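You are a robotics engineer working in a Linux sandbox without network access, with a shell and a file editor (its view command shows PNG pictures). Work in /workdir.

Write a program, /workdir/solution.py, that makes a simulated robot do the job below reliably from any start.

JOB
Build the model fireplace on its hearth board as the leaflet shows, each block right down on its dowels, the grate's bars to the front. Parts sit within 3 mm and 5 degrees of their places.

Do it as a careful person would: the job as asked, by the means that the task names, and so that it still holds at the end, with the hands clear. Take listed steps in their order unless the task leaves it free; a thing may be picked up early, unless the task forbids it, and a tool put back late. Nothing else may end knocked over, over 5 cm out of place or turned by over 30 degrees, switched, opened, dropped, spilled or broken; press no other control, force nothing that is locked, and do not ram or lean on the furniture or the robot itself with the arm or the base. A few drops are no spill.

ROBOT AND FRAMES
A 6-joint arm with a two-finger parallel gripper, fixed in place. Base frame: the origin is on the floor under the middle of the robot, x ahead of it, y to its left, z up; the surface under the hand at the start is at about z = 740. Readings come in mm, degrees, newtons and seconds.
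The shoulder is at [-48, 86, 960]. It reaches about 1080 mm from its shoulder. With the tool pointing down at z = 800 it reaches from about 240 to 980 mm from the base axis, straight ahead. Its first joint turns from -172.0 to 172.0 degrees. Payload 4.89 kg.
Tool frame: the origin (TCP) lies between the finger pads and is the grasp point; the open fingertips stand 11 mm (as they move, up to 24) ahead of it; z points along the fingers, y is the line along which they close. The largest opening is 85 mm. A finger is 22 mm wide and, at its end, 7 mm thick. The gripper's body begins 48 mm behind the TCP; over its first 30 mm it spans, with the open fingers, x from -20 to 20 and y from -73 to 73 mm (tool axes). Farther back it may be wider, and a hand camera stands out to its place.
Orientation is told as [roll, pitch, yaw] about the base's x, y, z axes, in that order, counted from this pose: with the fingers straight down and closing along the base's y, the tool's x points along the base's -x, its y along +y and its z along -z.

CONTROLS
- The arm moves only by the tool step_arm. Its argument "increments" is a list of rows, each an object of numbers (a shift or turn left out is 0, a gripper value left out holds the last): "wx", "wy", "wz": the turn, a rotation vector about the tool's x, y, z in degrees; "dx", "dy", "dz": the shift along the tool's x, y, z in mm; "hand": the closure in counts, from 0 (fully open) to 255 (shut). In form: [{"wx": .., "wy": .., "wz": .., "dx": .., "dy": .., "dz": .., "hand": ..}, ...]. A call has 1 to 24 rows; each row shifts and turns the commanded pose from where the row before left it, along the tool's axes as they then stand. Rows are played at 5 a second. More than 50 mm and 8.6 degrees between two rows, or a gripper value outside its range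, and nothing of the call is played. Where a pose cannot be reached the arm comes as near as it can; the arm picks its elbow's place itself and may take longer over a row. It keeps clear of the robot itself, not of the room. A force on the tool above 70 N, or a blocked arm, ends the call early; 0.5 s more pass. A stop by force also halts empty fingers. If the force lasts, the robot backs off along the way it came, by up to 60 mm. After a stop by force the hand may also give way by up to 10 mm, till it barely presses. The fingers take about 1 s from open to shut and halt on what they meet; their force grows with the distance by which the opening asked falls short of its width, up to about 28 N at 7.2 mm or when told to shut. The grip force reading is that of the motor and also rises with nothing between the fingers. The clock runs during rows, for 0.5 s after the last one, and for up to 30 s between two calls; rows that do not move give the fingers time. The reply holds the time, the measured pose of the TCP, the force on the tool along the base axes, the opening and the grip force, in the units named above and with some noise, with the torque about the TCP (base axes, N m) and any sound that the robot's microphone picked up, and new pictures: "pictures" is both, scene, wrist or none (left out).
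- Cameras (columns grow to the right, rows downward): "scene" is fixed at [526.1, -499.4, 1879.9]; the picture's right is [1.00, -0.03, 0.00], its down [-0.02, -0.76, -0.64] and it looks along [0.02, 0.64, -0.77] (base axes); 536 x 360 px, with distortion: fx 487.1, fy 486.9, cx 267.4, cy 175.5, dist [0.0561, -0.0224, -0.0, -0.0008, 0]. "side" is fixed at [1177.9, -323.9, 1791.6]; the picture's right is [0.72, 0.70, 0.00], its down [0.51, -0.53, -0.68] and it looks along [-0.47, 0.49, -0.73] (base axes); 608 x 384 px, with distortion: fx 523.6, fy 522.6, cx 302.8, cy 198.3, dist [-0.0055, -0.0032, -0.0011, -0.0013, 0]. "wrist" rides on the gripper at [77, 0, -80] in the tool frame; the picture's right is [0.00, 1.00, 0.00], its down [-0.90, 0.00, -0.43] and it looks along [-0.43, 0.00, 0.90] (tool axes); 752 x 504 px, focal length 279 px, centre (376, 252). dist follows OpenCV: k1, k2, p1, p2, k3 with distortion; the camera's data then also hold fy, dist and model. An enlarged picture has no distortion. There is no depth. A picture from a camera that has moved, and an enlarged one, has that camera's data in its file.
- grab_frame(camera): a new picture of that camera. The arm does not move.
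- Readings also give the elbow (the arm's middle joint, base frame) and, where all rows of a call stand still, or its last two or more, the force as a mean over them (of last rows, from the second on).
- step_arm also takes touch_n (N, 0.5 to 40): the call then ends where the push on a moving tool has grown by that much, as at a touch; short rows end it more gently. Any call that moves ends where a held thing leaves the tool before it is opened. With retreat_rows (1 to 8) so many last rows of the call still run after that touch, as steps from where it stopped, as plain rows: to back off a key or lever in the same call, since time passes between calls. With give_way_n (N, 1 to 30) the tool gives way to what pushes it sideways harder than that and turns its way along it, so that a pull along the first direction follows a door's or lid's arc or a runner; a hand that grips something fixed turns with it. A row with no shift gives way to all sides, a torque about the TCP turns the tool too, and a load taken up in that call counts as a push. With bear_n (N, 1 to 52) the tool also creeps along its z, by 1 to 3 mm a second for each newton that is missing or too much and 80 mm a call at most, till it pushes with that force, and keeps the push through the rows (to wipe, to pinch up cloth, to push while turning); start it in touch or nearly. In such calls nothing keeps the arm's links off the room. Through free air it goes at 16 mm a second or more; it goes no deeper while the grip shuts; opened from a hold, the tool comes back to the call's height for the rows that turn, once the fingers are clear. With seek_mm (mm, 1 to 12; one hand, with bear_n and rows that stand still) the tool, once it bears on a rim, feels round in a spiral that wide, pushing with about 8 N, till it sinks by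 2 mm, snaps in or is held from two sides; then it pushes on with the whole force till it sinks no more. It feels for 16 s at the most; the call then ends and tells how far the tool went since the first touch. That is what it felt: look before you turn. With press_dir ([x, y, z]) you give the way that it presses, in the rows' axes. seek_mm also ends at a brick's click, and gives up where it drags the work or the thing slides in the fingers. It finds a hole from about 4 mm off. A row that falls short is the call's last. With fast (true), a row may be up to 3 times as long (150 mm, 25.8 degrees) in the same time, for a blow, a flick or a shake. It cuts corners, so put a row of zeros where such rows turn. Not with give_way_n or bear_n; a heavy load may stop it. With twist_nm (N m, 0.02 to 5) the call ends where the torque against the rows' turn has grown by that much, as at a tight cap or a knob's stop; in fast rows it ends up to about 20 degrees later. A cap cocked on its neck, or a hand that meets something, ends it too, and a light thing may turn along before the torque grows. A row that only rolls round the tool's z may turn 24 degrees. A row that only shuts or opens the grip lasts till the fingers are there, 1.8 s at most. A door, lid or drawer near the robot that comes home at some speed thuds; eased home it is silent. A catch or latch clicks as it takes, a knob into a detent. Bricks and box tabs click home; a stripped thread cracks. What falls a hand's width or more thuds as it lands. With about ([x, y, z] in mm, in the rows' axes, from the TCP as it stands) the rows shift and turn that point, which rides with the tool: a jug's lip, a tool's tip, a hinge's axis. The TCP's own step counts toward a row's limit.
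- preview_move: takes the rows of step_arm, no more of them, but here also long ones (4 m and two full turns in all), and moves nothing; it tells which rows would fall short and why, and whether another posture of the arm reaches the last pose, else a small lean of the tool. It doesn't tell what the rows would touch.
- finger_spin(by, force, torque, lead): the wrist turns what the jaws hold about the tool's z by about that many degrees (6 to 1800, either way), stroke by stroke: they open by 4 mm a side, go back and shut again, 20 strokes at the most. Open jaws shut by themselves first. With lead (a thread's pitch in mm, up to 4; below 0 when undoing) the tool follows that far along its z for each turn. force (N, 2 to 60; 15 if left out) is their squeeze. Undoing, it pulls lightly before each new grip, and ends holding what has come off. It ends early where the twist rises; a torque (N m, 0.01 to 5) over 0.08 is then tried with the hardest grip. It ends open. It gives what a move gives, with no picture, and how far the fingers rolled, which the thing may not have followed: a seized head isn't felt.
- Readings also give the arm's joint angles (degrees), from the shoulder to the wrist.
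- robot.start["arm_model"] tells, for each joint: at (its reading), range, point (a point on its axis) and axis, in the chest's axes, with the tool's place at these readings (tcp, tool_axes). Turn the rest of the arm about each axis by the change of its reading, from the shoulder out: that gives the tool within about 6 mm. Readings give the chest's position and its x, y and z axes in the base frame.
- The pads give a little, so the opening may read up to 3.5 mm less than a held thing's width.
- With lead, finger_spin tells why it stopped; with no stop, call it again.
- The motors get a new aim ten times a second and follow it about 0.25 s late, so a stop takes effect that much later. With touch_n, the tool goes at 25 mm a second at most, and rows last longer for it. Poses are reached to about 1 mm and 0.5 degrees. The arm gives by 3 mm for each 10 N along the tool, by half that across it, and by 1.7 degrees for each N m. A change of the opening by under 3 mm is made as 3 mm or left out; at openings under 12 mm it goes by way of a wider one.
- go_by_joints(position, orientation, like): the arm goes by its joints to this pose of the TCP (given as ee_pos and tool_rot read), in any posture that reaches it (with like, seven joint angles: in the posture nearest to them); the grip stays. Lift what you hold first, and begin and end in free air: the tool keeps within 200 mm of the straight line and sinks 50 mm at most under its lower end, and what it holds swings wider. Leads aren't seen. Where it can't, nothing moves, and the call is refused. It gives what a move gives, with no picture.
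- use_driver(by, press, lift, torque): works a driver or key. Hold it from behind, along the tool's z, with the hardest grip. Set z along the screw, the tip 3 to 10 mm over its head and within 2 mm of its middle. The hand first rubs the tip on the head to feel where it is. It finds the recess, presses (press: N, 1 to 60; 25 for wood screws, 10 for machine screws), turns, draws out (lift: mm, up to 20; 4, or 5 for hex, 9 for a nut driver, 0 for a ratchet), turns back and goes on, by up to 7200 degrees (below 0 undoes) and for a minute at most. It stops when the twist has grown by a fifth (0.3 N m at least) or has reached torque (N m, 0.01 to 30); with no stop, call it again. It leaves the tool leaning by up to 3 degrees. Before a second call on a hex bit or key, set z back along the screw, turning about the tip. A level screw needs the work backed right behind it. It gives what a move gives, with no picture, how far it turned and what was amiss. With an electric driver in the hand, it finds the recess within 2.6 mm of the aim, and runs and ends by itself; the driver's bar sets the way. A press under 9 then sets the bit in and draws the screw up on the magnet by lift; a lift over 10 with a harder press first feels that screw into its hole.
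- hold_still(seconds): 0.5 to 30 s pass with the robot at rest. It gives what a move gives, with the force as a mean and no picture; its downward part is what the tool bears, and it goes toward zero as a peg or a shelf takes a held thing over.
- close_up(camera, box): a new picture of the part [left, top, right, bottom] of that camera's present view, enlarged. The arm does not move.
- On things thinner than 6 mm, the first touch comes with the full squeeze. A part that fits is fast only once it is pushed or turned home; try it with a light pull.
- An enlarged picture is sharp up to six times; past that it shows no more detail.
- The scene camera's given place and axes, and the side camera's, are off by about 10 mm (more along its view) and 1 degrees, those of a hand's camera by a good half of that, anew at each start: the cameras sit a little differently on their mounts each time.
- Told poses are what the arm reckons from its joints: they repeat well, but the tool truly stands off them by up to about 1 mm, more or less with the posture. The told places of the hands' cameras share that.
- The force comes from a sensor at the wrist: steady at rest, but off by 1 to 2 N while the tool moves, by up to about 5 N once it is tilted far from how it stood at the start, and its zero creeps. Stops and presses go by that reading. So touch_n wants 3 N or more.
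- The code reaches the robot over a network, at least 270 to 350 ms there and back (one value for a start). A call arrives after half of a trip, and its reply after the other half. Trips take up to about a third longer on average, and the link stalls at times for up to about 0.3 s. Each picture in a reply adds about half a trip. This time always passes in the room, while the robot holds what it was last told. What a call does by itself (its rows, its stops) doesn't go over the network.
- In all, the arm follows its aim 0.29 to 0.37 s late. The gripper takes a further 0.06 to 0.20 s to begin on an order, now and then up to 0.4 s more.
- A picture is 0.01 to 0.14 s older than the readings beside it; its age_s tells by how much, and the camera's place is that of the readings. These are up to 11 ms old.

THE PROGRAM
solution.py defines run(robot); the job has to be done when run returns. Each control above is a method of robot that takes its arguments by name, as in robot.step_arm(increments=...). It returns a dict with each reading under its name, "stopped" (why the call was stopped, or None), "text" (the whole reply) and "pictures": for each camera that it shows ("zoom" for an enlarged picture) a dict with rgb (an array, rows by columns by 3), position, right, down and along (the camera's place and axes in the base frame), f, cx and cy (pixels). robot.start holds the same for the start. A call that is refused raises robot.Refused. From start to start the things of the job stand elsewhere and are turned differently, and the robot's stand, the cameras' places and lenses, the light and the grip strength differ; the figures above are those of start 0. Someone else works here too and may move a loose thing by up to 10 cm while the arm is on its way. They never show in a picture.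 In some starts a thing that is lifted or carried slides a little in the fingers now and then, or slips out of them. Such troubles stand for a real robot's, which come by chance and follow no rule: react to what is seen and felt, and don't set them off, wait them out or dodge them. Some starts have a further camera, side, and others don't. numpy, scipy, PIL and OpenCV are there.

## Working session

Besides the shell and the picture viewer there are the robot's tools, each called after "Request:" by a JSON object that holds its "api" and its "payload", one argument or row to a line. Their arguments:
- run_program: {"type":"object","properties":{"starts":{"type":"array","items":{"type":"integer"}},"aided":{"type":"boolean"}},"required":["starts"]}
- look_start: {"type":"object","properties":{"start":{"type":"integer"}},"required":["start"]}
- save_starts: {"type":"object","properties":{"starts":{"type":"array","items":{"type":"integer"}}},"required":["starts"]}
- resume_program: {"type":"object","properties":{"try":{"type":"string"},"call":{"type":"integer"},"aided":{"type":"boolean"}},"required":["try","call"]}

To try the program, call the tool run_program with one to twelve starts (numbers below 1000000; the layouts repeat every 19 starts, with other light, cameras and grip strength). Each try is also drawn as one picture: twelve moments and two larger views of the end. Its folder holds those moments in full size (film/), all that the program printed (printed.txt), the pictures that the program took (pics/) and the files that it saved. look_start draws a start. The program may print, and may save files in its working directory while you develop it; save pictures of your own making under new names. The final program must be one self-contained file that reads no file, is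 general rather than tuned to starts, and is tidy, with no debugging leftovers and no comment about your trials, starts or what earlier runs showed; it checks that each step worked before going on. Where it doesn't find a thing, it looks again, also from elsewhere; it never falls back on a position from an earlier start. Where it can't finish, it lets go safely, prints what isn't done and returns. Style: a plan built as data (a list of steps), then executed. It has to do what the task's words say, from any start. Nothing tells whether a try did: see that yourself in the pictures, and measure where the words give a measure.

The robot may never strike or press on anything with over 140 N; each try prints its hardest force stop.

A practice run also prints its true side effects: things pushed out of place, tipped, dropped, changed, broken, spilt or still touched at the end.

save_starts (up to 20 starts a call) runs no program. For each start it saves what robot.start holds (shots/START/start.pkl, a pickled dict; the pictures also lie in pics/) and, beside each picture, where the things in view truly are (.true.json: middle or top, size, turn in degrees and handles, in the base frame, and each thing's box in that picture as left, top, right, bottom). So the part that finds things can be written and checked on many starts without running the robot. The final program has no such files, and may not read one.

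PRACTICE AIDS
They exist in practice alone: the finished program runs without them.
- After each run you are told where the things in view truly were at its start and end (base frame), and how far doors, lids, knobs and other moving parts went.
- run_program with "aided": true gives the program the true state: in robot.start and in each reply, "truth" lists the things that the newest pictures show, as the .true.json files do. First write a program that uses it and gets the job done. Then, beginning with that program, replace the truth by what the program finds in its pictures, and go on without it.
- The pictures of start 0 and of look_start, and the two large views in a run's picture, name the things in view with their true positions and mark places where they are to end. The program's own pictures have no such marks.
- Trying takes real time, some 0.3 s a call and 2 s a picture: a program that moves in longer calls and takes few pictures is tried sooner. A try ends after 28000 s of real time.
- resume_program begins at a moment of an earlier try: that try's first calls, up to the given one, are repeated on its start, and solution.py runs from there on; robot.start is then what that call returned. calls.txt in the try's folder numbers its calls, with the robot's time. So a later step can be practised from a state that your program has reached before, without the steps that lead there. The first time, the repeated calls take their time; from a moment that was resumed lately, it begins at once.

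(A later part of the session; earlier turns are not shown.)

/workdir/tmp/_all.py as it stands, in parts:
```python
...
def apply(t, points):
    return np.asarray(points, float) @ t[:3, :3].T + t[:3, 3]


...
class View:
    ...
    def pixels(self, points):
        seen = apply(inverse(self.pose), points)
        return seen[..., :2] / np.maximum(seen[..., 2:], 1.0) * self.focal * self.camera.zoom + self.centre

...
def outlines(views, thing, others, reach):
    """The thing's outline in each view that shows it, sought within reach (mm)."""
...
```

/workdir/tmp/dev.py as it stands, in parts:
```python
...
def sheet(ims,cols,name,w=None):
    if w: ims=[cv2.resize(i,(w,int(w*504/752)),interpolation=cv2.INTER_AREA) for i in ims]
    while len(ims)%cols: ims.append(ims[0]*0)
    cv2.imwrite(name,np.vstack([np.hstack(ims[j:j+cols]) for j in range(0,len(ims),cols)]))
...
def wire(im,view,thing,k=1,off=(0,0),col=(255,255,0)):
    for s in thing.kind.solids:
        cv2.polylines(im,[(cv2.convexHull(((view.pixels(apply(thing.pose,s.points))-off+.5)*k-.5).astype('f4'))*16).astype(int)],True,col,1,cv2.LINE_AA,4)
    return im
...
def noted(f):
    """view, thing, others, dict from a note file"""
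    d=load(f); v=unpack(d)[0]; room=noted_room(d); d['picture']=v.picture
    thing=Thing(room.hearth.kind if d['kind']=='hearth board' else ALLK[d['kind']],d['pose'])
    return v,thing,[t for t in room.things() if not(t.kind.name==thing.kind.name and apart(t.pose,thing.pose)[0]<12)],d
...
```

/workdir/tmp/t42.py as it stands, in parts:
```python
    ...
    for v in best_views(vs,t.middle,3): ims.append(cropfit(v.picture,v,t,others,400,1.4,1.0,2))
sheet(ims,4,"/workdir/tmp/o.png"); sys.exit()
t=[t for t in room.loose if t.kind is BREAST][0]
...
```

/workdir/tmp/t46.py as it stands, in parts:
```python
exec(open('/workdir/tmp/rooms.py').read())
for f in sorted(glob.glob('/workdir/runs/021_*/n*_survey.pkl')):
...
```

Request:
{"api": "run_program", "payload": {
  "starts": [30,32,33,37,19,26,41,21],
  "aided": true
}}

```text
start 30: the program ran to its end; ended at 1412 s after 629 calls; force stops 0; side effects: none; picture: runs/022_start30/film.png
truly, at the start (base frame, mm): hearth board middle [620.0, 259.0, 762.0], turned 141.0 degrees; log rack middle [480.0, 214.0, 751.0], turned 161.0 degrees; brick pier middle [438.0, 559.0, 782.0], turned 142.0 degrees; log rack middle [665.0, 53.0, 751.0], turned -22.0 degrees; brick pier middle [834.0, -95.0, 782.0], turned 18.0 degrees; fire grate middle [439.0, 278.0, 750.0], turned 42.0 degrees; chimney breast middle [519.0, 137.0, 779.0], turned 113.0 degrees; brick wall panel middle [521.0, 477.0, 779.0], turned -40.0 degrees; brick lintel middle [1013.0, 80.0, 751.0], turned -137.0 degrees; wide chimney block middle [445.0, 452.0, 771.0], turned -39.0 degrees; slim chimney block middle [886.0, 57.0, 772.0], turned 87.0 degrees; chimney coping middle [535.0, 567.0, 749.0], turned -105.0 degrees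; chimney pot middle [833.0, 167.0, 751.0], turned 166.0 degrees; leaflet middle [802.0, 351.0, 885.0], turned -43.0 degrees
truly, at the end (base frame, mm): hearth board middle [620.0, 259.0, 762.0], turned 141.0 degrees; log rack middle [647.0, 218.0, 788.0], turned 141.0 degrees; brick pier middle [666.0, 193.0, 819.0], turned 141.0 degrees; log rack middle [575.0, 276.0, 788.0], turned 141.0 degrees; brick pier middle [547.0, 289.0, 819.0], turned 140.0 degrees; fire grate middle [609.0, 243.0, 787.0], turned 141.0 degrees; chimney breast middle [615.0, 252.0, 816.0], turned 141.0 degrees; brick wall panel middle [594.0, 226.0, 816.0], turned -39.0 degrees; brick lintel middle [606.0, 240.0, 866.0], turned 141.0 degrees; wide chimney block middle [607.0, 240.0, 901.0], turned -39.0 degrees; slim chimney block middle [607.0, 240.0, 957.0], turned 141.0 degrees; chimney coping middle [607.0, 240.0, 991.0], turned -39.0 degrees; chimney pot middle [607.0, 240.0, 1005.0], turned 169.0 degrees; leaflet middle [802.0, 351.0, 885.0], turned -43.0 degrees
truly, parts that move: door lever turns from 0 (shut) to 40 (open) degrees: -0 at the start, -0 to -0 on the way, -0 at the end
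c188 stopped in row 4: the held thing left the tool; the commanded 
c216 the left log rack is not to be seen in its place
c283 the brick pier is no longer where it was
The fireplace is built.
calls 629 t 1411.6 real 1118

start 32: the program ran to its end; ended at 882 s after 445 calls; force stops 0; side effects: none; picture: runs/022_start32/film.png
truly, at the start (base frame, mm): hearth board middle [619.0, 415.0, 762.0], turned -55.0 degrees; log rack middle [235.0, 557.0, 751.0], turned -74.0 degrees; brick pier middle [463.0, 321.0, 782.0], turned -25.0 degrees; log rack middle [600.0, 221.0, 751.0], turned -169.0 degrees; brick pier middle [757.0, 63.0, 782.0], turned 159.0 degrees; fire grate middle [419.0, 517.0, 750.0], turned -58.0 degrees; chimney breast middle [810.0, 300.0, 779.0], turned -140.0 degrees; brick wall panel middle [487.0, 656.0, 779.0], turned -42.0 degrees; brick lintel middle [977.0, 250.0, 751.0], turned -148.0 degrees; wide chimney block middle [430.0, 585.0, 771.0], turned 134.0 degrees; slim chimney block middle [921.0, 117.0, 772.0], turned -102.0 degrees; chimney coping middle [314.0, 671.0, 749.0], turned 43.0 degrees; chimney pot middle [739.0, 170.0, 751.0], turned 95.0 degrees; door lever middle [-59.0, 609.0, 1021.0], turned to -0.0 degrees (shut 0.0, open 40.0); door middle [-263.0, 404.0, 999.0], turned to 0.0 degrees (shut 0.0, open 100.0)
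truly, at the end (base frame, mm): hearth board middle [619.0, 415.0, 762.0], turned -55.0 degrees; log rack middle [604.0, 464.0, 788.0], turned -55.0 degrees; brick pier middle [595.0, 490.0, 819.0], turned -55.0 degrees; log rack middle [660.0, 385.0, 788.0], turned -55.0 degrees; brick pier middle [681.0, 365.0, 819.0], turned 125.0 degrees; fire grate middle [635.0, 427.0, 787.0], turned -55.0 degrees; chimney breast middle [626.0, 420.0, 816.0], turned -55.0 degrees; brick wall panel middle [654.0, 439.0, 816.0], turned -55.0 degrees; brick lintel middle [638.0, 427.0, 866.0], turned 125.0 degrees; wide chimney block middle [638.0, 427.0, 901.0], turned 125.0 degrees; slim chimney block middle [638.0, 427.0, 957.0], turned -56.0 degrees; chimney coping middle [638.0, 427.0, 991.0], turned 124.0 degrees; chimney pot middle [638.0, 427.0, 1005.0], turned 92.0 degrees; leaflet middle [702.0, 602.0, 885.0], turned -47.0 degrees
truly, parts that move: door lever turns from 0 (shut) to 40 (open) degrees: -0 at the start, -0 to -0 on the way, -0 at the end; door turns from 0 (shut) to 100 (open) degrees: 0 at the start, 0 to 0 on the way, 0 at the end
c201 something has been moved
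c362 something has been moved
The fireplace is built.
calls 445 t 880.9 real 702

start 33: the program ran to its end; ended at 2923 s after 969 calls; force stops 0; side effects: none; picture: runs/022_start33/film.png
truly, at the start (base frame, mm): hearth board middle [668.0, 230.0, 762.0], turned -69.0 degrees; log rack middle [487.0, 430.0, 751.0], turned 127.0 degrees; brick pier middle [382.0, 410.0, 782.0], turned -9.0 degrees; log rack middle [510.0, 170.0, 751.0], turned -163.0 degrees; brick pier middle [856.0, -77.0, 782.0], turned 101.0 degrees; fire grate middle [412.0, 310.0, 750.0], turned -179.0 degrees; chimney breast middle [756.0, 3.0, 779.0], turned -162.0 degrees; brick wall panel middle [541.0, 484.0, 779.0], turned -71.0 degrees; brick lintel middle [1020.0, 121.0, 751.0], turned 56.0 degrees; wide chimney block middle [628.0, 536.0, 771.0], turned 118.0 degrees; slim chimney block middle [905.0, -18.0, 772.0], turned 21.0 degrees; chimney coping middle [275.0, 478.0, 749.0], turned 4.0 degrees; chimney pot middle [911.0, -172.0, 751.0], turned -103.0 degrees; leaflet middle [837.0, 351.0, 885.0], turned -43.0 degrees
truly, at the end (base frame, mm): hearth board middle [668.0, 230.0, 762.0], turned -69.0 degrees; log rack middle [699.0, 192.0, 788.0], turned -70.0 degrees; brick pier middle [716.0, 167.0, 819.0], turned -69.0 degrees; log rack middle [666.0, 280.0, 788.0], turned -70.0 degrees; brick pier middle [662.0, 309.0, 819.0], turned 111.0 degrees; fire grate middle [687.0, 237.0, 787.0], turned -70.0 degrees; chimney breast middle [676.0, 233.0, 816.0], turned -69.0 degrees; brick wall panel middle [707.0, 245.0, 816.0], turned -69.0 degrees; brick lintel middle [469.0, 298.0, 751.0], turned 111.0 degrees; wide chimney block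 middle [628.0, 536.0, 771.0], turned 118.0 degrees; slim chimney block middle [905.0, -18.0, 772.0], turned 21.0 degrees; chimney coping middle [275.0, 478.0, 749.0], turned 4.0 degrees; chimney pot middle [911.0, -172.0, 751.0], turned -103.0 degrees; leaflet middle [837.0, 351.0, 885.0], turned -43.0 degrees
truly, parts that move: door lever turns from 0 (shut) to 40 (open) degrees: -0 at the start, -0 to -0 on the way, -0 at the end
c92 stopped in row 7: the held thing left the tool; the commanded 
c121 the grate is not to be seen in its place
c348 the hearth board is no longer where it was
c381 the left log rack is not to be seen in its place
c428 the right log rack is not to be seen in its place
c477 a log rack is not in sight
c515 a log rack is not in sight
c543 a log rack is not in sight
c568 the right log rack can't be reached
c597 a log rack is not in sight
c627 a log rack is not in sight
c652 the right log rack can't be reached
c710 a log rack is not in sight
c749 a log rack is not in sight
c774 a log rack is not in sight
c812 a log rack is not in sight
c865 a log rack is not in sight
c900 a log rack is not in sight
c929 a log rack is not in sight
c967 a log rack is not in sight
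Not done: right log rack, lintel, wide chimney block, slim chimney block, coping, chimney pot. Last setback: a log rack is not in sight.
calls 969 t 2922.2 real 2380

start 37: the program ran to its end; ended at 945 s after 479 calls; force stops 0; side effects: none; picture: runs/022_start37/film.png
truly, at the start (base frame, mm): hearth board middle [696.0, 319.0, 762.0], turned -43.0 degrees; log rack middle [398.0, 560.0, 751.0], turned 88.0 degrees; brick pier middle [468.0, 535.0, 782.0], turned 118.0 degrees; log rack middle [585.0, 226.0, 751.0], turned 110.0 degrees; brick pier middle [919.0, -65.0, 782.0], turned 76.0 degrees; fire grate middle [518.0, 383.0, 750.0], turned -128.0 degrees; chimney breast middle [840.0, 29.0, 779.0], turned 104.0 degrees; brick wall panel middle [595.0, 664.0, 779.0], turned -30.0 degrees; brick lintel middle [1057.0, 188.0, 751.0], turned -72.0 degrees; wide chimney block middle [521.0, 475.0, 771.0], turned 168.0 degrees; slim chimney block middle [886.0, 135.0, 772.0], turned 73.0 degrees; chimney coping middle [333.0, 464.0, 749.0], turned 153.0 degrees; chimney pot middle [644.0, 144.0, 751.0], turned 85.0 degrees
truly, at the end (base frame, mm): hearth board middle [697.0, 319.0, 762.0], turned -43.0 degrees; log rack middle [742.0, 299.0, 788.0], turned -43.0 degrees; brick pier middle [656.0, 388.0, 819.0], turned 137.0 degrees; log rack middle [672.0, 363.0, 788.0], turned -43.0 degrees; brick pier middle [768.0, 284.0, 819.0], turned 137.0 degrees; fire grate middle [710.0, 334.0, 787.0], turned -43.0 degrees; chimney breast middle [702.0, 326.0, 816.0], turned -43.0 degrees; brick wall panel middle [725.0, 350.0, 816.0], turned -43.0 degrees; brick lintel middle [712.0, 336.0, 866.0], turned -43.0 degrees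; wide chimney block middle [712.0, 337.0, 901.0], turned 137.0 degrees; slim chimney block middle [712.0, 337.0, 957.0], turned 137.0 degrees; chimney coping middle [712.0, 337.0, 991.0], turned 137.0 degrees; chimney pot middle [712.0, 336.0, 1005.0], turned 86.0 degrees; leaflet middle [830.0, 475.0, 885.0], turned -46.0 degrees
truly, parts that move: door lever turns from 0 (shut) to 40 (open) degrees: -0 at the start, -0 to -0 on the way, -0 at the end
c260 something has been moved
c334 something has been moved
The fireplace is built.
calls 479 t 944.3 real 736

start 19: the program ran to its end; ended at 1388 s after 728 calls; force stops 0; side effects: none; picture: runs/022_start19/film.png
truly, at the start (base frame, mm): hearth board middle [591.0, 389.0, 762.0], turned -44.0 degrees; log rack middle [330.0, 663.0, 751.0], turned 171.0 degrees; brick pier middle [273.0, 636.0, 782.0], turned 40.0 degrees; log rack middle [420.0, 360.0, 751.0], turned -128.0 degrees; brick pier middle [862.0, 94.0, 782.0], turned 170.0 degrees; fire grate middle [247.0, 515.0, 750.0], turned -63.0 degrees; chimney breast middle [763.0, 281.0, 779.0], turned 107.0 degrees; brick wall panel middle [440.0, 720.0, 779.0], turned -37.0 degrees; brick lintel middle [921.0, 257.0, 751.0], turned 1.0 degrees; wide chimney block middle [371.0, 580.0, 771.0], turned 170.0 degrees; slim chimney block middle [739.0, 173.0, 772.0], turned -69.0 degrees; chimney coping middle [465.0, 534.0, 749.0], turned -44.0 degrees; chimney pot middle [539.0, 199.0, 751.0], turned 52.0 degrees; leaflet middle [682.0, 543.0, 885.0], turned -47.0 degrees
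truly, at the end (base frame, mm): hearth board middle [591.0, 389.0, 762.0], turned -44.0 degrees; log rack middle [635.0, 367.0, 788.0], turned -44.0 degrees; brick pier middle [661.0, 353.0, 819.0], turned -45.0 degrees; log rack middle [568.0, 433.0, 788.0], turned -44.0 degrees; brick pier middle [552.0, 458.0, 819.0], turned 136.0 degrees; fire grate middle [605.0, 403.0, 787.0], turned -44.0 degrees; chimney breast middle [597.0, 395.0, 816.0], turned -44.0 degrees; brick wall panel middle [620.0, 419.0, 816.0], turned -44.0 degrees; brick lintel middle [606.0, 406.0, 866.0], turned -44.0 degrees; wide chimney block middle [606.0, 406.0, 901.0], turned 136.0 degrees; slim chimney block middle [606.0, 406.0, 957.0], turned -44.0 degrees; chimney coping middle [606.0, 406.0, 991.0], turned -44.0 degrees; chimney pot middle [606.0, 406.0, 1005.0], turned 50.0 degrees; leaflet middle [682.0, 543.0, 885.0], turned -47.0 degrees
truly, parts that move: door lever turns from 0 (shut) to 40 (open) degrees: -0 at the start, -0 to -0 on the way, -0 at the end
c308 the wall panel does not go down into its place
c454 the wall panel does not go down into its place
c586 the wide chimney block is no longer where it was
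The fireplace is built.
calls 728 t 1387.0 real 1085

start 26: the program ran to its end; ended at 847 s after 422 calls; force stops 0; side effects: none; picture: runs/022_start26/film.png
truly, at the start (base frame, mm): hearth board middle [755.0, 382.0, 762.0], turned -48.0 degrees; log rack middle [734.0, 221.0, 751.0], turned -107.0 degrees; brick pier middle [477.0, 680.0, 782.0], turned 144.0 degrees; log rack middle [639.0, 224.0, 751.0], turned -153.0 degrees; brick pier middle [882.0, 142.0, 782.0], turned -169.0 degrees; fire grate middle [418.0, 492.0, 750.0], turned -77.0 degrees; chimney breast middle [769.0, 150.0, 779.0], turned 47.0 degrees; brick wall panel middle [631.0, 689.0, 779.0], turned -18.0 degrees; brick lintel middle [1063.0, 196.0, 751.0], turned 41.0 degrees; wide chimney block middle [532.0, 566.0, 771.0], turned -96.0 degrees; slim chimney block middle [943.0, 48.0, 772.0], turned 37.0 degrees; chimney coping middle [376.0, 698.0, 749.0], turned -103.0 degrees; chimney pot middle [1082.0, 5.0, 751.0], turned 140.0 degrees
truly, at the end (base frame, mm): hearth board middle [755.0, 382.0, 762.0], turned -48.0 degrees; log rack middle [798.0, 357.0, 788.0], turned -48.0 degrees; brick pier middle [721.0, 454.0, 819.0], turned 132.0 degrees; log rack middle [735.0, 429.0, 788.0], turned -48.0 degrees; brick pier middle [823.0, 340.0, 819.0], turned 131.0 degrees; fire grate middle [769.0, 395.0, 787.0], turned -49.0 degrees; chimney breast middle [762.0, 387.0, 816.0], turned -48.0 degrees; brick wall panel middle [787.0, 410.0, 816.0], turned -48.0 degrees; brick lintel middle [771.0, 397.0, 866.0], turned -48.0 degrees; wide chimney block middle [772.0, 397.0, 901.0], turned -48.0 degrees; slim chimney block middle [772.0, 397.0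, 957.0], turned -49.0 degrees; chimney coping middle [772.0, 397.0, 991.0], turned -49.0 degrees; chimney pot middle [771.0, 396.0, 1005.0], turned 155.0 degrees; leaflet middle [879.0, 496.0, 885.0], turned -46.0 degrees
truly, parts that move: door lever turns from 0 (shut) to 40 (open) degrees: -0 at the start, -0 to -0 on the way, -0 at the end
c276 something has been moved
The fireplace is built.
calls 422 t 846.5 real 671

start 41: the program ran to its end; ended at 1221 s after 592 calls; force stops 0; side effects: none; picture: runs/022_start41/film.png
truly, at the start (base frame, mm): hearth board middle [691.0, 308.0, 762.0], turned 113.0 degrees; log rack middle [443.0, 697.0, 751.0], turned -51.0 degrees; brick pier middle [437.0, 559.0, 782.0], turned 161.0 degrees; log rack middle [899.0, 122.0, 751.0], turned 18.0 degrees; brick pier middle [890.0, 42.0, 782.0], turned -170.0 degrees; fire grate middle [476.0, 501.0, 750.0], turned 171.0 degrees; chimney breast middle [762.0, 80.0, 779.0], turned -134.0 degrees; brick wall panel middle [590.0, 650.0, 779.0], turned -35.0 degrees; brick lintel middle [1086.0, 211.0, 751.0], turned -43.0 degrees; wide chimney block middle [586.0, 510.0, 771.0], turned -21.0 degrees; slim chimney block middle [950.0, 190.0, 772.0], turned -134.0 degrees; chimney coping middle [376.0, 602.0, 749.0], turned 166.0 degrees; chimney pot middle [1042.0, 165.0, 751.0], turned -98.0 degrees
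truly, at the end (base frame, mm): hearth board middle [692.0, 308.0, 762.0], turned 113.0 degrees; log rack middle [696.0, 258.0, 788.0], turned 113.0 degrees; brick pier middle [701.0, 229.0, 819.0], turned 114.0 degrees; log rack middle [659.0, 345.0, 788.0], turned 113.0 degrees; brick pier middle [641.0, 369.0, 819.0], turned 114.0 degrees; fire grate middle [673.0, 301.0, 787.0], turned 113.0 degrees; chimney breast middle [684.0, 305.0, 816.0], turned 114.0 degrees; brick wall panel middle [653.0, 291.0, 816.0], turned -66.0 degrees; brick lintel middle [671.0, 299.0, 866.0], turned -67.0 degrees; wide chimney block middle [672.0, 299.0, 901.0], turned -67.0 degrees; slim chimney block middle [672.0, 299.0, 957.0], turned -67.0 degrees; chimney coping middle [672.0, 299.0, 991.0], turned 113.0 degrees; chimney pot middle [672.0, 299.0, 1005.0], turned -87.0 degrees; leaflet middle [855.0, 467.0, 885.0], turned -51.0 degrees
truly, parts that move: door lever turns from 0 (shut) to 40 (open) degrees: -0 at the start, -0 to -0 on the way, -0 at the end
c115 stopped in row 9: the held thing left the tool; the commanded 
c219 something has been moved
c336 something has been moved
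c544 something has been moved
The fireplace is built.
calls 592 t 1220.3 real 970

start 21: the program ran to its end; ended at 1035 s after 505 calls; force stops 0; side effects: none; picture: runs/022_start21/film.png
truly, at the start (base frame, mm): hearth board middle [590.0, 239.0, 762.0], turned -44.0 degrees; log rack middle [558.0, 101.0, 751.0], turned -21.0 degrees; brick pier middle [385.0, 256.0, 782.0], turned -54.0 degrees; log rack middle [674.0, -92.0, 751.0], turned -131.0 degrees; brick pier middle [808.0, -204.0, 782.0], turned 59.0 degrees; fire grate middle [300.0, 360.0, 750.0], turned -50.0 degrees; chimney breast middle [704.0, -8.0, 779.0], turned -122.0 degrees; brick wall panel middle [463.0, 546.0, 779.0], turned -46.0 degrees; brick lintel middle [940.0, 69.0, 751.0], turned -169.0 degrees; wide chimney block middle [364.0, 490.0, 771.0], turned 125.0 degrees; slim chimney block middle [800.0, 9.0, 772.0], turned 21.0 degrees; chimney coping middle [224.0, 412.0, 749.0], turned 133.0 degrees; chimney pot middle [752.0, -111.0, 751.0], turned 114.0 degrees
truly, at the end (base frame, mm): hearth board middle [590.0, 239.0, 762.0], turned -44.0 degrees; log rack middle [566.0, 283.0, 788.0], turned -44.0 degrees; brick pier middle [550.0, 308.0, 819.0], turned -44.0 degrees; log rack middle [633.0, 218.0, 788.0], turned -43.0 degrees; brick pier middle [660.0, 202.0, 819.0], turned 136.0 degrees; fire grate middle [603.0, 253.0, 787.0], turned -44.0 degrees; chimney breast middle [595.0, 245.0, 816.0], turned -44.0 degrees; brick wall panel middle [619.0, 269.0, 816.0], turned -44.0 degrees; brick lintel middle [605.0, 255.0, 866.0], turned 136.0 degrees; wide chimney block middle [605.0, 255.0, 901.0], turned 136.0 degrees; slim chimney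 block middle [605.0, 255.0, 957.0], turned -43.0 degrees; chimney coping middle [605.0, 255.0, 991.0], turned 136.0 degrees; chimney pot middle [606.0, 255.0, 1005.0], turned 104.0 degrees; leaflet middle [737.0, 357.0, 885.0], turned -47.0 degrees
truly, parts that move: door lever turns from 0 (shut) to 40 (open) degrees: -0 at the start, -0 to -0 on the way, -0 at the end
c113 stopped in row 14: the held thing left the tool; the commanded
c114 the chimney breast has left the fingers
c142 the grate is not to be seen in its place
c360 the wide chimney block is no longer where it was
The fireplace is built.
calls 505 t 1034.6 real 828
```

```bash
cd /workdir; python3 tmp/sum.py runs/022_start33 | cut -c1-700; python3 tmp/sum.py runs/022_start30 runs/022_start21 | cut -c1-500
```

```text
== runs/022_start33
 S#1:0/6.4 cal 0.81 8.0 S#3:12/6.8
c36 grate LOOK#5 [705.0] stand 0.1 PLACED#12 0.96 [-0.7, 0.6, -0.4, 20.0]
c58 left log rac stand -0.1 PLACED#21 0.94 [0.6, -0.1, -0.2, 20.0]
c81 right log ra !stop c92: stopped in row 7: LEFT; the commanded pose is now the measured one [-250.  - TROUBLE stopped in row 7: the held thing left the  S#28:9/6.6 fallen log rack#29 0.75 [6.9, 0.0, -0.0, 10.0] S#30:10/6.6 PLACED#31 0.0 [0.0, 0.0, 0.0, 10.0] TROUBLE the grate is not to be seen in its place S#33:9/6.3 fallen log rack#34 0.74 [7.9, 0.1, 0.0, 10.0] fallen fire grate#35 0.0 [0.0, 9.4, 0.3, -3.4] fallen fire grate#36 0.14 [1.2, -1.6, 9.7, -1.7] fallen fire grate#37 0.26 [1.3, -2.2, 9.7, -0.8] fallen fire grate#38 0.9 [8.8, 0.0, 0.1, 10.0] S#39:11/6.3 PLACED#40 0.73 [-0.2, -0.2, -0.1, 17.2]
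c177 right log ra stand 0.2 PLACED#49 0.96 [0.4, -0.0, -0.1, 20.0]
c200 chimney brea p4:5.6 p12:0.5 PLACED#60 0.88 [0.0, 0.0, 0.1, 20.0] PRESS20 [-0.0, 0.2]
c233 left pier p4:-0.1 PLACED#71 0.81 [-0.4, 0.3, 0.1, 20.0] PRESS20 [-0.0, -0.0]
c265 right pier p4:-0.7 PLACED#82 0.97 [-0.2, -0.5, 0.4, 20.0] PRESS20 [-0.0, 0.1]
c297 wall panel p4:11.5@0.0,1.6 p4:0.1@0.0,0.2 held#94 0.58 (-1.4 -0.5 1.3)  [0.9 -0.0 1.5] y 0 t 0 PLACED#95 0.96 [0.0, -0.1, 0.1, 20.0] PRESS20 [0.1, 0.1]
c337 lintel HEARTH#102 0.0 [0.0, 0.0] TROUBLE the hearth board is no longer where it was held#104 0.87 (2.2 6.1 1.6)  [0.7 -0.7 -0.3] y 0 t 2 stand -0.1 S#106:4/6.5 fallen lintel#107 0.73 [6.7, -0.0, -0.2, 10.0] S#108:5/6.5 PLACED#109 0.49 [-0.2, -0.1, -0.3, 17.1] TROUBLE the left log rack is not to be seen in its S#111:4/6.7 fallen lintel#112 0.77 [7.6, -0.0, 0.1, 10.0] fallen log rack#113 0.18 [1.3, -9.9, -1.3, 0.9] fallen log rack#114 0.14 [1.1, 1.5, -0.1, 9.9] fallen log rack#115 0.39 [1.7, -8.9, 4.3, 1.4] fallen log rack#116 0.21 [0.0, -3.0, -6.4, 7.0] S#117:5/6.7 PLACED#118 0.49 [-0.6, 0.1, -0.3, 13.7] TROUBLE the right log rack is not to be seen in it S#120:4/6.2 fallen lintel#121 0.7
== runs/022_start30
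 S#1:0/5.6 cal 0.74 6.4 S#3:11/5.9 fallen log rack#4 0.73 [7.3, -0.0, 0.1, 10.0] S#5:12/5.9
c45 grate stand -0.0 PLACED#14 0.96 [0.0, -0.5, 0.2, 20.0]
c67 left log rac stand 0.5 PLACED#23 0.86 [1.0, -0.6, 0.0, 20.0]
c89 right log ra stand 0.5 PLACED#32 0.88 [-0.4, -0.7, -0.2, 20.0]
c113 chimney brea p4:0.3 PLACED#42 0.94 [-0.3, 0.2, -0.0, 20.0] PRESS20 [-0.5, -0.4]
c145 left pier held#49 0.58 (0.0 3.9 -0.2)  [0.1 -0.1 -0.4] y -0 t 0 p4:0.0 held#52 0.59 (0.1 3.9 -0.4)  [-0.1 0.2 0.4] y -0 t 0 PLACED#53 0.92 [-0.3, 0.0, -0.5, 20.0] PRESS20 [-0.6, -0.5]
c178 right pier !stop c188: stopped in row 4: LEFT; the commanded pose is now the measured one [-388.   TROUBLE stopped in row 4: the held thing left the  S#61:6/5.6 fallen brick pier#62 0.71 [6.4, 10.0, -0.1, 0.0] S#63:7/5.6 PLACED#64 0.48 [-0.3, -0.4, 0.2, 14.8] TROUBLE the left log rack is not to be seen in its S#66:6/5.3 fallen brick pier#67 0.71 [7.4, 10.0, 0.0, 0.0] fallen log rack#68 0.09 [0.0, -5.9, 2.4, 7.7] fallen log rack#69 0.13 [1.0, -5.8, 3.2, -7.5] fallen log rack#70 0.5 [5.1, -0.
c278 right pier (shift) PRE#77 0.13 TROUBLE the brick pier is no longer where it was S#79:5/5.3 fallen brick pier#80 0.1 [1.1, 1.0, 0.4, 9.9] fallen chimney coping#81 0.22 [1.7, -1.2, 9.9, 0.6] fallen brick pier#82 0.49 [4.9, 2.4, 7.1, 6.6] fallen brick pier#83 0.78 [0.0, -2.3, 9.7, -0.0] fallen brick pier#84 0.61 [6.1, -10.0, -0.0, 0.0] S#85:7/5.3
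c338 right pier (shift) stand 0.3
c359 right pier p4:7.4 p12:7.4 p4:7.2@0.0,1.3 p12:7.2@0.0,1.3 p4:6.1@-0.0,-1.3 p12:0.6@-0.0,-1.3 PLACED#109 0.95 [-0.3, -0.2, -0.2, 20.0] PRESS20 [-0.4, -0.5]
c409 wall panel p4:77.3@0.0,1.6 p4:77.6@-0.5,1.6 p4:77.3@0.5,1.6 p4:12.7@-1.0,1.6 p4:0.4@0.0,0.2 PLACED#128 1.0 [0.0, -0.7, 0.2, 20.0] PRESS20 [-0.5, -0.4]
c471 lintel p4:0.4 PLACED#138 0.85 [0.7, -0.2, 0.2, 20.0] PRESS20 [-0.3, -0.5]
c502 wide chimney p4:5.6 p12:2.5 p25:0.7 PLACED#151 0.94 [0.7, -0.0, -0.3, 20.0] PRESS20 [-0.5]
c533 slim chimney p4:5.4 p12:3.3 p25:-0.1 PLACED#164 0.91 [-0.1, 0.2, -0.0, 20.0] PRESS20 [0.0]
c565 coping p4:-0.3 PLACED#175 0.94 [0.2, -0.2, 0.0, 20.0] PRESS20 [-0.2, -0.4]
c598 chimney pot p4:0.4 PLACED#186 0.92 [0.4, -0.6, 6.2, 20.0] PRESS20 [-0.4] end#188 0.0 []
== runs/022_start21
 S#1:0/6.3 cal 0.81 7.5 S#3:12/6.6
c36 grate stand 0.1 PLACED#12 0.9 [-0.2, -0.3, -0.2, 20.0]
c58 left log rac stand 0.1 PLACED#21 0.95 [0.2, -0.2, -0.2, 20.0]
c80 right log ra stand 0.4 PLACED#30 0.91 [-0.2, -0.5, 0.4, 20.0]
c102 chimney brea LOOK#32 [43.0] !stop c113: stopped in row 14: LEFT; the commanded pose is now the measured one [261. - TROUBLE stopped in row 14: the held thing left the TROUBLE the chimney breast has left the fingers S#38:8/6.2 fallen chimney breast#39 0.81 [7.6, -0.0, -0.1, 10.0] S#40:9/6.2 PLACED#41 0.0 [0.0, 0.0, 0.0, 10.0] TROUBLE the grate is not to be seen in its place S#43:8/6.3 fallen chimney breast#44 0.75 [6.9, 0.0, -0.0, 10.0] fallen fire grate#45 0.08 [0.0, -6.4, 7.0, 3.1] fallen 
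c183 chimney brea p4:0.3 PLACED#59 0.89 [0.1, -0.4, 0.2, 20.0] PRESS20 [-0.0, -0.1]
c216 left pier p4:0.2 PLACED#70 0.97 [-0.1, 0.1, 0.7, 20.0] PRESS20 [0.2, 0.1]
c248 right pier p4:0.1 PLACED#81 0.77 [-0.3, -0.1, -0.3, 20.0] PRESS20 [0.1, 0.2]
c280 wall panel p4:12.9@0.0,1.6 p4:0.5@0.0,0.2 PLACED#94 1.0 [0.0, -0.5, 0.1, 20.0] PRESS20 [-0.0, -0.0]
c321 lintel p4:5.6 p12:-0.5 PLACED#106 0.84 [0.5, 0.2, -0.0, 20.0] PRESS20 [0.4, 0.1]
c355 wide chimney PRE#110 0.0 TROUBLE the wide chimney block is no longer where  S#112:4/6.4
c377 wide chimney p4:6.0 p12:4.5 p25:-0.7 held#123 0.78 (0.1 -1.6 0.2)  [0.4 0.5 -0.2] y -0 t 0 PLACED#124 0.95 [-0.0, -0.4, 0.2, 20.0] PRESS20 [0.3]
c409 slim chimney p4:5.8 p12:4.1 p25:-0.4 held#136 0.84 (0.0 -1.2 -0.2)  [0.6 -0.3 0.7] y -1 t 0 PLACED#137 0.94 [-0.1, -0.5, 0.3, 20.0] PRESS20 [0.4]
c440 coping p4:0.7 PLACED#148 0.93 [0.3, -0.1, 0.2, 20.0] PRESS20 [0.2, 0.4]
c474 chimney pot p4:0.3 PLACED#159 0.87 [-0.0, -0.5, 9.1, 20.0] PRESS20 [0.3] end#161 0.0 []
```

```bash
cd /workdir && python3 tmp/sum.py runs/022_start19 runs/022_start41 | cut -c1-900; grep -h "placed" runs/022_start{33,30,21,41}/log.txt | awk '$4<0.62' | cut -c1-150
```

```text
== runs/022_start19
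 S#1:0/7.2 cal 0.81 6.8 S#3:12/7.0
c36 grate LOOK#5 [538.0] stand 0.1 PLACED#12 0.92 [1.2, 0.3, -0.1, 20.0]
c58 left log rac LOOK#14 [80.0] stand 0.5 PLACED#21 0.91 [0.1, -0.3, -0.5, 20.0]
c80 right log ra stand 0.5 PLACED#30 0.95 [-0.4, -0.4, -0.3, 20.0]
c103 chimney brea p4:0.0 PLACED#40 0.91 [0.0, -0.1, 0.0, 20.0] PRESS20 [0.1, -0.0]
c135 left pier p4:-0.0 PLACED#51 0.95 [-0.2, 0.1, -0.5, 20.0] PRESS20 [-0.1, 0.2]
c168 right pier p4:-0.2 PLACED#62 0.95 [-0.4, 0.1, 0.5, 20.0] PRESS20 [0.3, 0.1]
c201 wall panel p4:77.7@0.0,1.6 p4:77.7@-0.5,1.6 p4:77.2@0.5,1.6 p4:77.4@-1.0,1.6 p4:77.0@1.0,1.6 p4:77.5@-1.5,1.6 p4:76.8@1.5,1.6 p4:77.5@-2.0,1.6 p4:76.2@2.0,1.6 p4:77.9@-2.5,1.6 p4:75.5@2.5,1.6 p4:77.9@-3.0,1.6 p4:74.8@3.0,1.6 held#96 0.81 (0.0 0.0 0.0)  [-0.4 -0.1 -1.6] y -0 t 2 TROUBLE the wall panel does not go down into its p stand 0.4 S#100:5/6.6 fallen wall panel#101 0.85 [7.6, -0.0, -0.1, 10.0] S#102:6/6.6 PLACED#103 0.61 [-0.3, -0.3, -0.1, 14.1] PLACED#104 0.57 [-0.1, -0.1, -0.3, 13.7]
c349 wall panel p4:77.9@0.0,1.6 p4:77.9@-0.5,1.6 p4:75.9@0.5,1.6 p4:77.2@-1.0,1.6 p4:72.8@1.0,1.6 held#121 0.85 (-0.6 0.5 2.9)  [0.0 -0.1 -0.7] y 0 t 2 p4:76.9@-1.5,1.6 held#123 0.81 (-3.7 2.5 4.4)  [2.1 0.4 -1.1] y 0 t 1 p4:77.7@1.5,1.6 held#125 0.83 (-0.6 0.4 3.2)  [-0.1 0.0 -0.9] y 0 t 1 p4:76.9@-2.0,1.6 held#127 0.82 (-3.3 2.5 5.1)  [1.9 0.3 -1.0] y -0 t 0 p4:78.4@2.0,1.6 held#129 0.82 (-0.4 1.8 5.0)  [-1.0 0.2 -0.7] y -1 t 1 p4:75.0@-2.5,1.6 held#131 0.82 (-2.6 1.9 5.2)  [0.8 -0.6 -1.3] y -0 t 2 p4:77.5@2.5,1.6 held#133 0.79 (-0.8 0.1 4.2)  [-0.4 0.3 -1.0] y -0 t 1 p4:77.3@-3.0,1.6 held#135 0.79 (-3.6 2.6 6.4)  [1.2 0.5 -0.7] y -0 t 0 p4:78.0@3.0,1.6 held#137 0.81 (-0.8 0.6 5.1)  [-1.1 -0.2 -0.8] y 0 t 1 TROUBLE the wall panel does not go down into its p held#139 0.91 (-0.9 0.1 5.2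)  [-0.7 0.2 -0.2] y 0 t 0 stand -0.0 S#141:5/6.6 fallen wall panel#142 0.76 [7.0, 0.0, -0.0, 10.0] S#1
c495 wall panel p4:77.2@0.0,1.6 p4:77.5@-0.5,1.6 p4:12.7@0.5,1.6 p4:-0.1@0.0,0.2 held#160 0.78 (-2.3 2.8 6.6)  [-0.5 -0.1 2.4] y 0 t 0 PLACED#161 1.0 [-0.0, 0.6, 0.1, 20.0] PRESS20 [-0.1, 0.1]
c549 lintel p4:0.0 PLACED#172 0.89 [1.0, -0.2, 0.4, 20.0] PRESS20 [0.2, 0.2]
c581 wide chimney PRE#176 0.0 TROUBLE the wide chimney block is no longer where  S#178:4/6.3
c604 wide chimney LOOK#180 [1090.0] p4:5.0 p12:0.5 PLACED#189 0.98 [0.1, -0.3, -0.2, 20.0] PRESS20 [0.1]
c634 slim chimney p4:5.6 p12:0.1 PLACED#201 0.87 [0.4, 0.3, 0.0, 20.0] PRESS20 [0.3]
c665 coping p4:0.7 PLACED#212 0.98 [-0.3, -0.4, -0.2, 20.0] PRESS20 [0.2, 0.3]
c698 chimney pot p4:0.5 PLACED#223 0.87 [-0.2, 0.5, -4.6, 20.0] PRESS20 [0.2] end#225 0.0 []
== runs/022_start41
 S#1:0/10 cal 0.75 7.7 S#3:12/6.0
c36 grate LOOK#5 [133.0, 128.0] stand 0.6 PLACED#12 0.86 [0.5, -0.4, 0.2, 20.0]
c58 left log rac stand 0.3 PLACED#21 0.9 [-0.2, 0.0, -0.2, 20.0]
c81 right log ra stand 0.1 PLACED#30 0.92 [-0.2, -0.2, -0.1, 18.7]
c104 chimney brea !stop c115: stopped in row 9: LEFT; the commanded pose is now the measured one [-244.   TROUBLE stopped in row 9: the held thing left the  S#37:8/6.4 fallen chimney breast#38 0.67 [6.6, -0.1, 0.0, 10.0] S#39:9/6.4 PLACED#40 0.81 [-1.4, -0.3, 90.1, 0.0] PLACED#41 0.74 [-0.5, 0.0, -0.2, 20.0] PLACED#42 0.69 [-0.3, -0.2, -0.0, 20.0]
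c148 grate
c153 chimney brea p4:0.1 PLACED#55 0.9 [0.0, -0.0, 0.3, 20.0] PRESS20 [-0.3, -0.1]
c185 left pier p4:0.1 PLACED#66 0.93 [0.1, 0.3, -0.4, 20.0] PRESS20 [-0.3, -0.5]
c217 right pier LOOK#69 [166.0] TROUBLE something has been moved S#71:7/4.8
c235 right pier LOOK#73 [137.0] p4:0.1 PLACED#81 0.92 [0.6, 0.0, 0.7, 20.0] PRESS20 [-0.2, -0.3]
c269 wall panel p4:77.4@0.0,1.6 p4:77.1@-0.5,1.6 p4:77.7@0.5,1.6 p4:12.3@-1.0,1.6 p4:6.4@0.0,0.2 p12:-0.2@0.0,0.2 PLACED#101 1.0 [-0.0, -0.4, 0.2, 20.0] PRESS20 [-0.1, -0.1]
c332 lintel (shift) LOOK#104 [531.0, 255.0] TROUBLE something has been moved S#106:5/6.3
c354 lintel (shift) LOOK#108 [534.0, 244.0] stand -0.1
c374 lintel p4:-0.1 PLACED#123 0.82 [0.5, 0.6, -0.0, 20.0] PRESS20 [-0.3, 0.0]
c407 wide chimney p4:5.5 p12:4.2 p25:0.2 PLACED#136 0.92 [-0.0, 0.1, 0.1, 20.0] PRESS20 [-0.2]
c438 slim chimney held#142 0.7 (-0.3 9.1 0.3)  [0.7 0.0 -0.3] y -0 t 1 p4:7.3 p12:7.3 held#146 0.72 (-0.2 8.9 0.2)  [0.6 -0.4 0.3] y -0 t 0 p4:7.3@0.0,1.3 p12:7.3@0.0,1.3 held#149 0.72 (-0.2 8.9 0.2)  [1.2 0.0 0.1] y -0 t 0 p4:5.7@-0.0,-1.3 p12:3.7@-0.0,-1.3 p25:0.4@-0.0,-1.3 held#153 0.7 (-0.2 9.0 0.3)  [0.6 -0.0 0.1] y -0 t 0 PLACED#154 0.93 [-0.4, -1.2, -0.2, 20.0] PRESS20 [0.0]
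c484 coping p4:7.3 p12:7.2 p4:7.3@0.0,1.3 p12:7.3@0.0,1.3 p4:7.0@-0.0,-1.3 p12:7.0@-0.0,-1.3 p4:0.3@-1.1,0.7 PLACED#174 0.96 [1.0, -0.2, -0.1, 20.0] PRESS20 [-0.2, 0.1]
c542 chimney pot LOOK#177 [604.0] TROUBLE something has been moved S#179:1/6.5
c561 chimney pot p4:0.4 PLACED#189 0.92 [0.2, -0.1, -2.7, 20.0] PRESS20 [0.0] end#191 0.0 []
 31 c121 placed     0.00 [0.0, 0.0, 0.0, 0.0, 0.0, 0.0, 10.0] true-est(tool) [-0.8, -0.2, 0.3] yaw -1 tilt 0
109 c381 placed     0.49 [-0.2, -0.1, 0.0, 0.0, 0.0, -0.3, 17.1] true-est(tool) [-0.7, 0.1, 0.1] yaw -0 tilt 0
118 c428 placed     0.49 [-0.6, 0.1, 0.0, 0.0, 0.0, -0.3, 13.7] true-est(tool) [-0.5, 0.2, 0.2] yaw -0 tilt 0
 64 c216 placed     0.48 [-0.3, -0.4, 0.0, 0.0, 0.0, 0.2, 14.8] true-est(tool) [-0.9, 1.5, 0.1] yaw -0 tilt 0
 41 c142 placed     0.00 [0.0, 0.0, 0.0, 0.0, 0.0, 0.0, 10.0] true-est(tool) [0.8, 1.1, 0.4] yaw -0 tilt 0
```

```bash
cd /workdir && cat > tmp/t47.py <<'EOF'
exec(open('/workdir/tmp/rooms.py').read())
ims=[]
for f in sys.argv[1:]:
    v,t,o,d=noted(glob.glob(f'/workdir/runs/{f}_*.pkl')[0])
    im=np.ascontiguousarray(d['picture']['rgb'][...,::-1]); im=(255*(im/255)**0.7).astype('u1')
    for ol in outlines([v],t,o,1.5):
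        for q,fo in zip(v.pixels(apply(t.pose,ol.points)),ol.found): cv2.circle(im,tuple((q*16).astype(int)),32,(0,255,0) if fo else (0,0,255),-1,cv2.LINE_AA,4)
    wire(im,v,v.hand,col=(255,128,0)); cv2.putText(im,f,(5,20),0,0.7,(0,255,255),2); ims.append(im)
sheet(ims,3,'/workdir/tmp/o.png',620)
EOF
python3 tmp/t47.py 022_start33/n031 022_start21/n041 022_start41/n040 022_start33/n109 022_start30/n064 022_start33/n102
```

```text
(no output)
```

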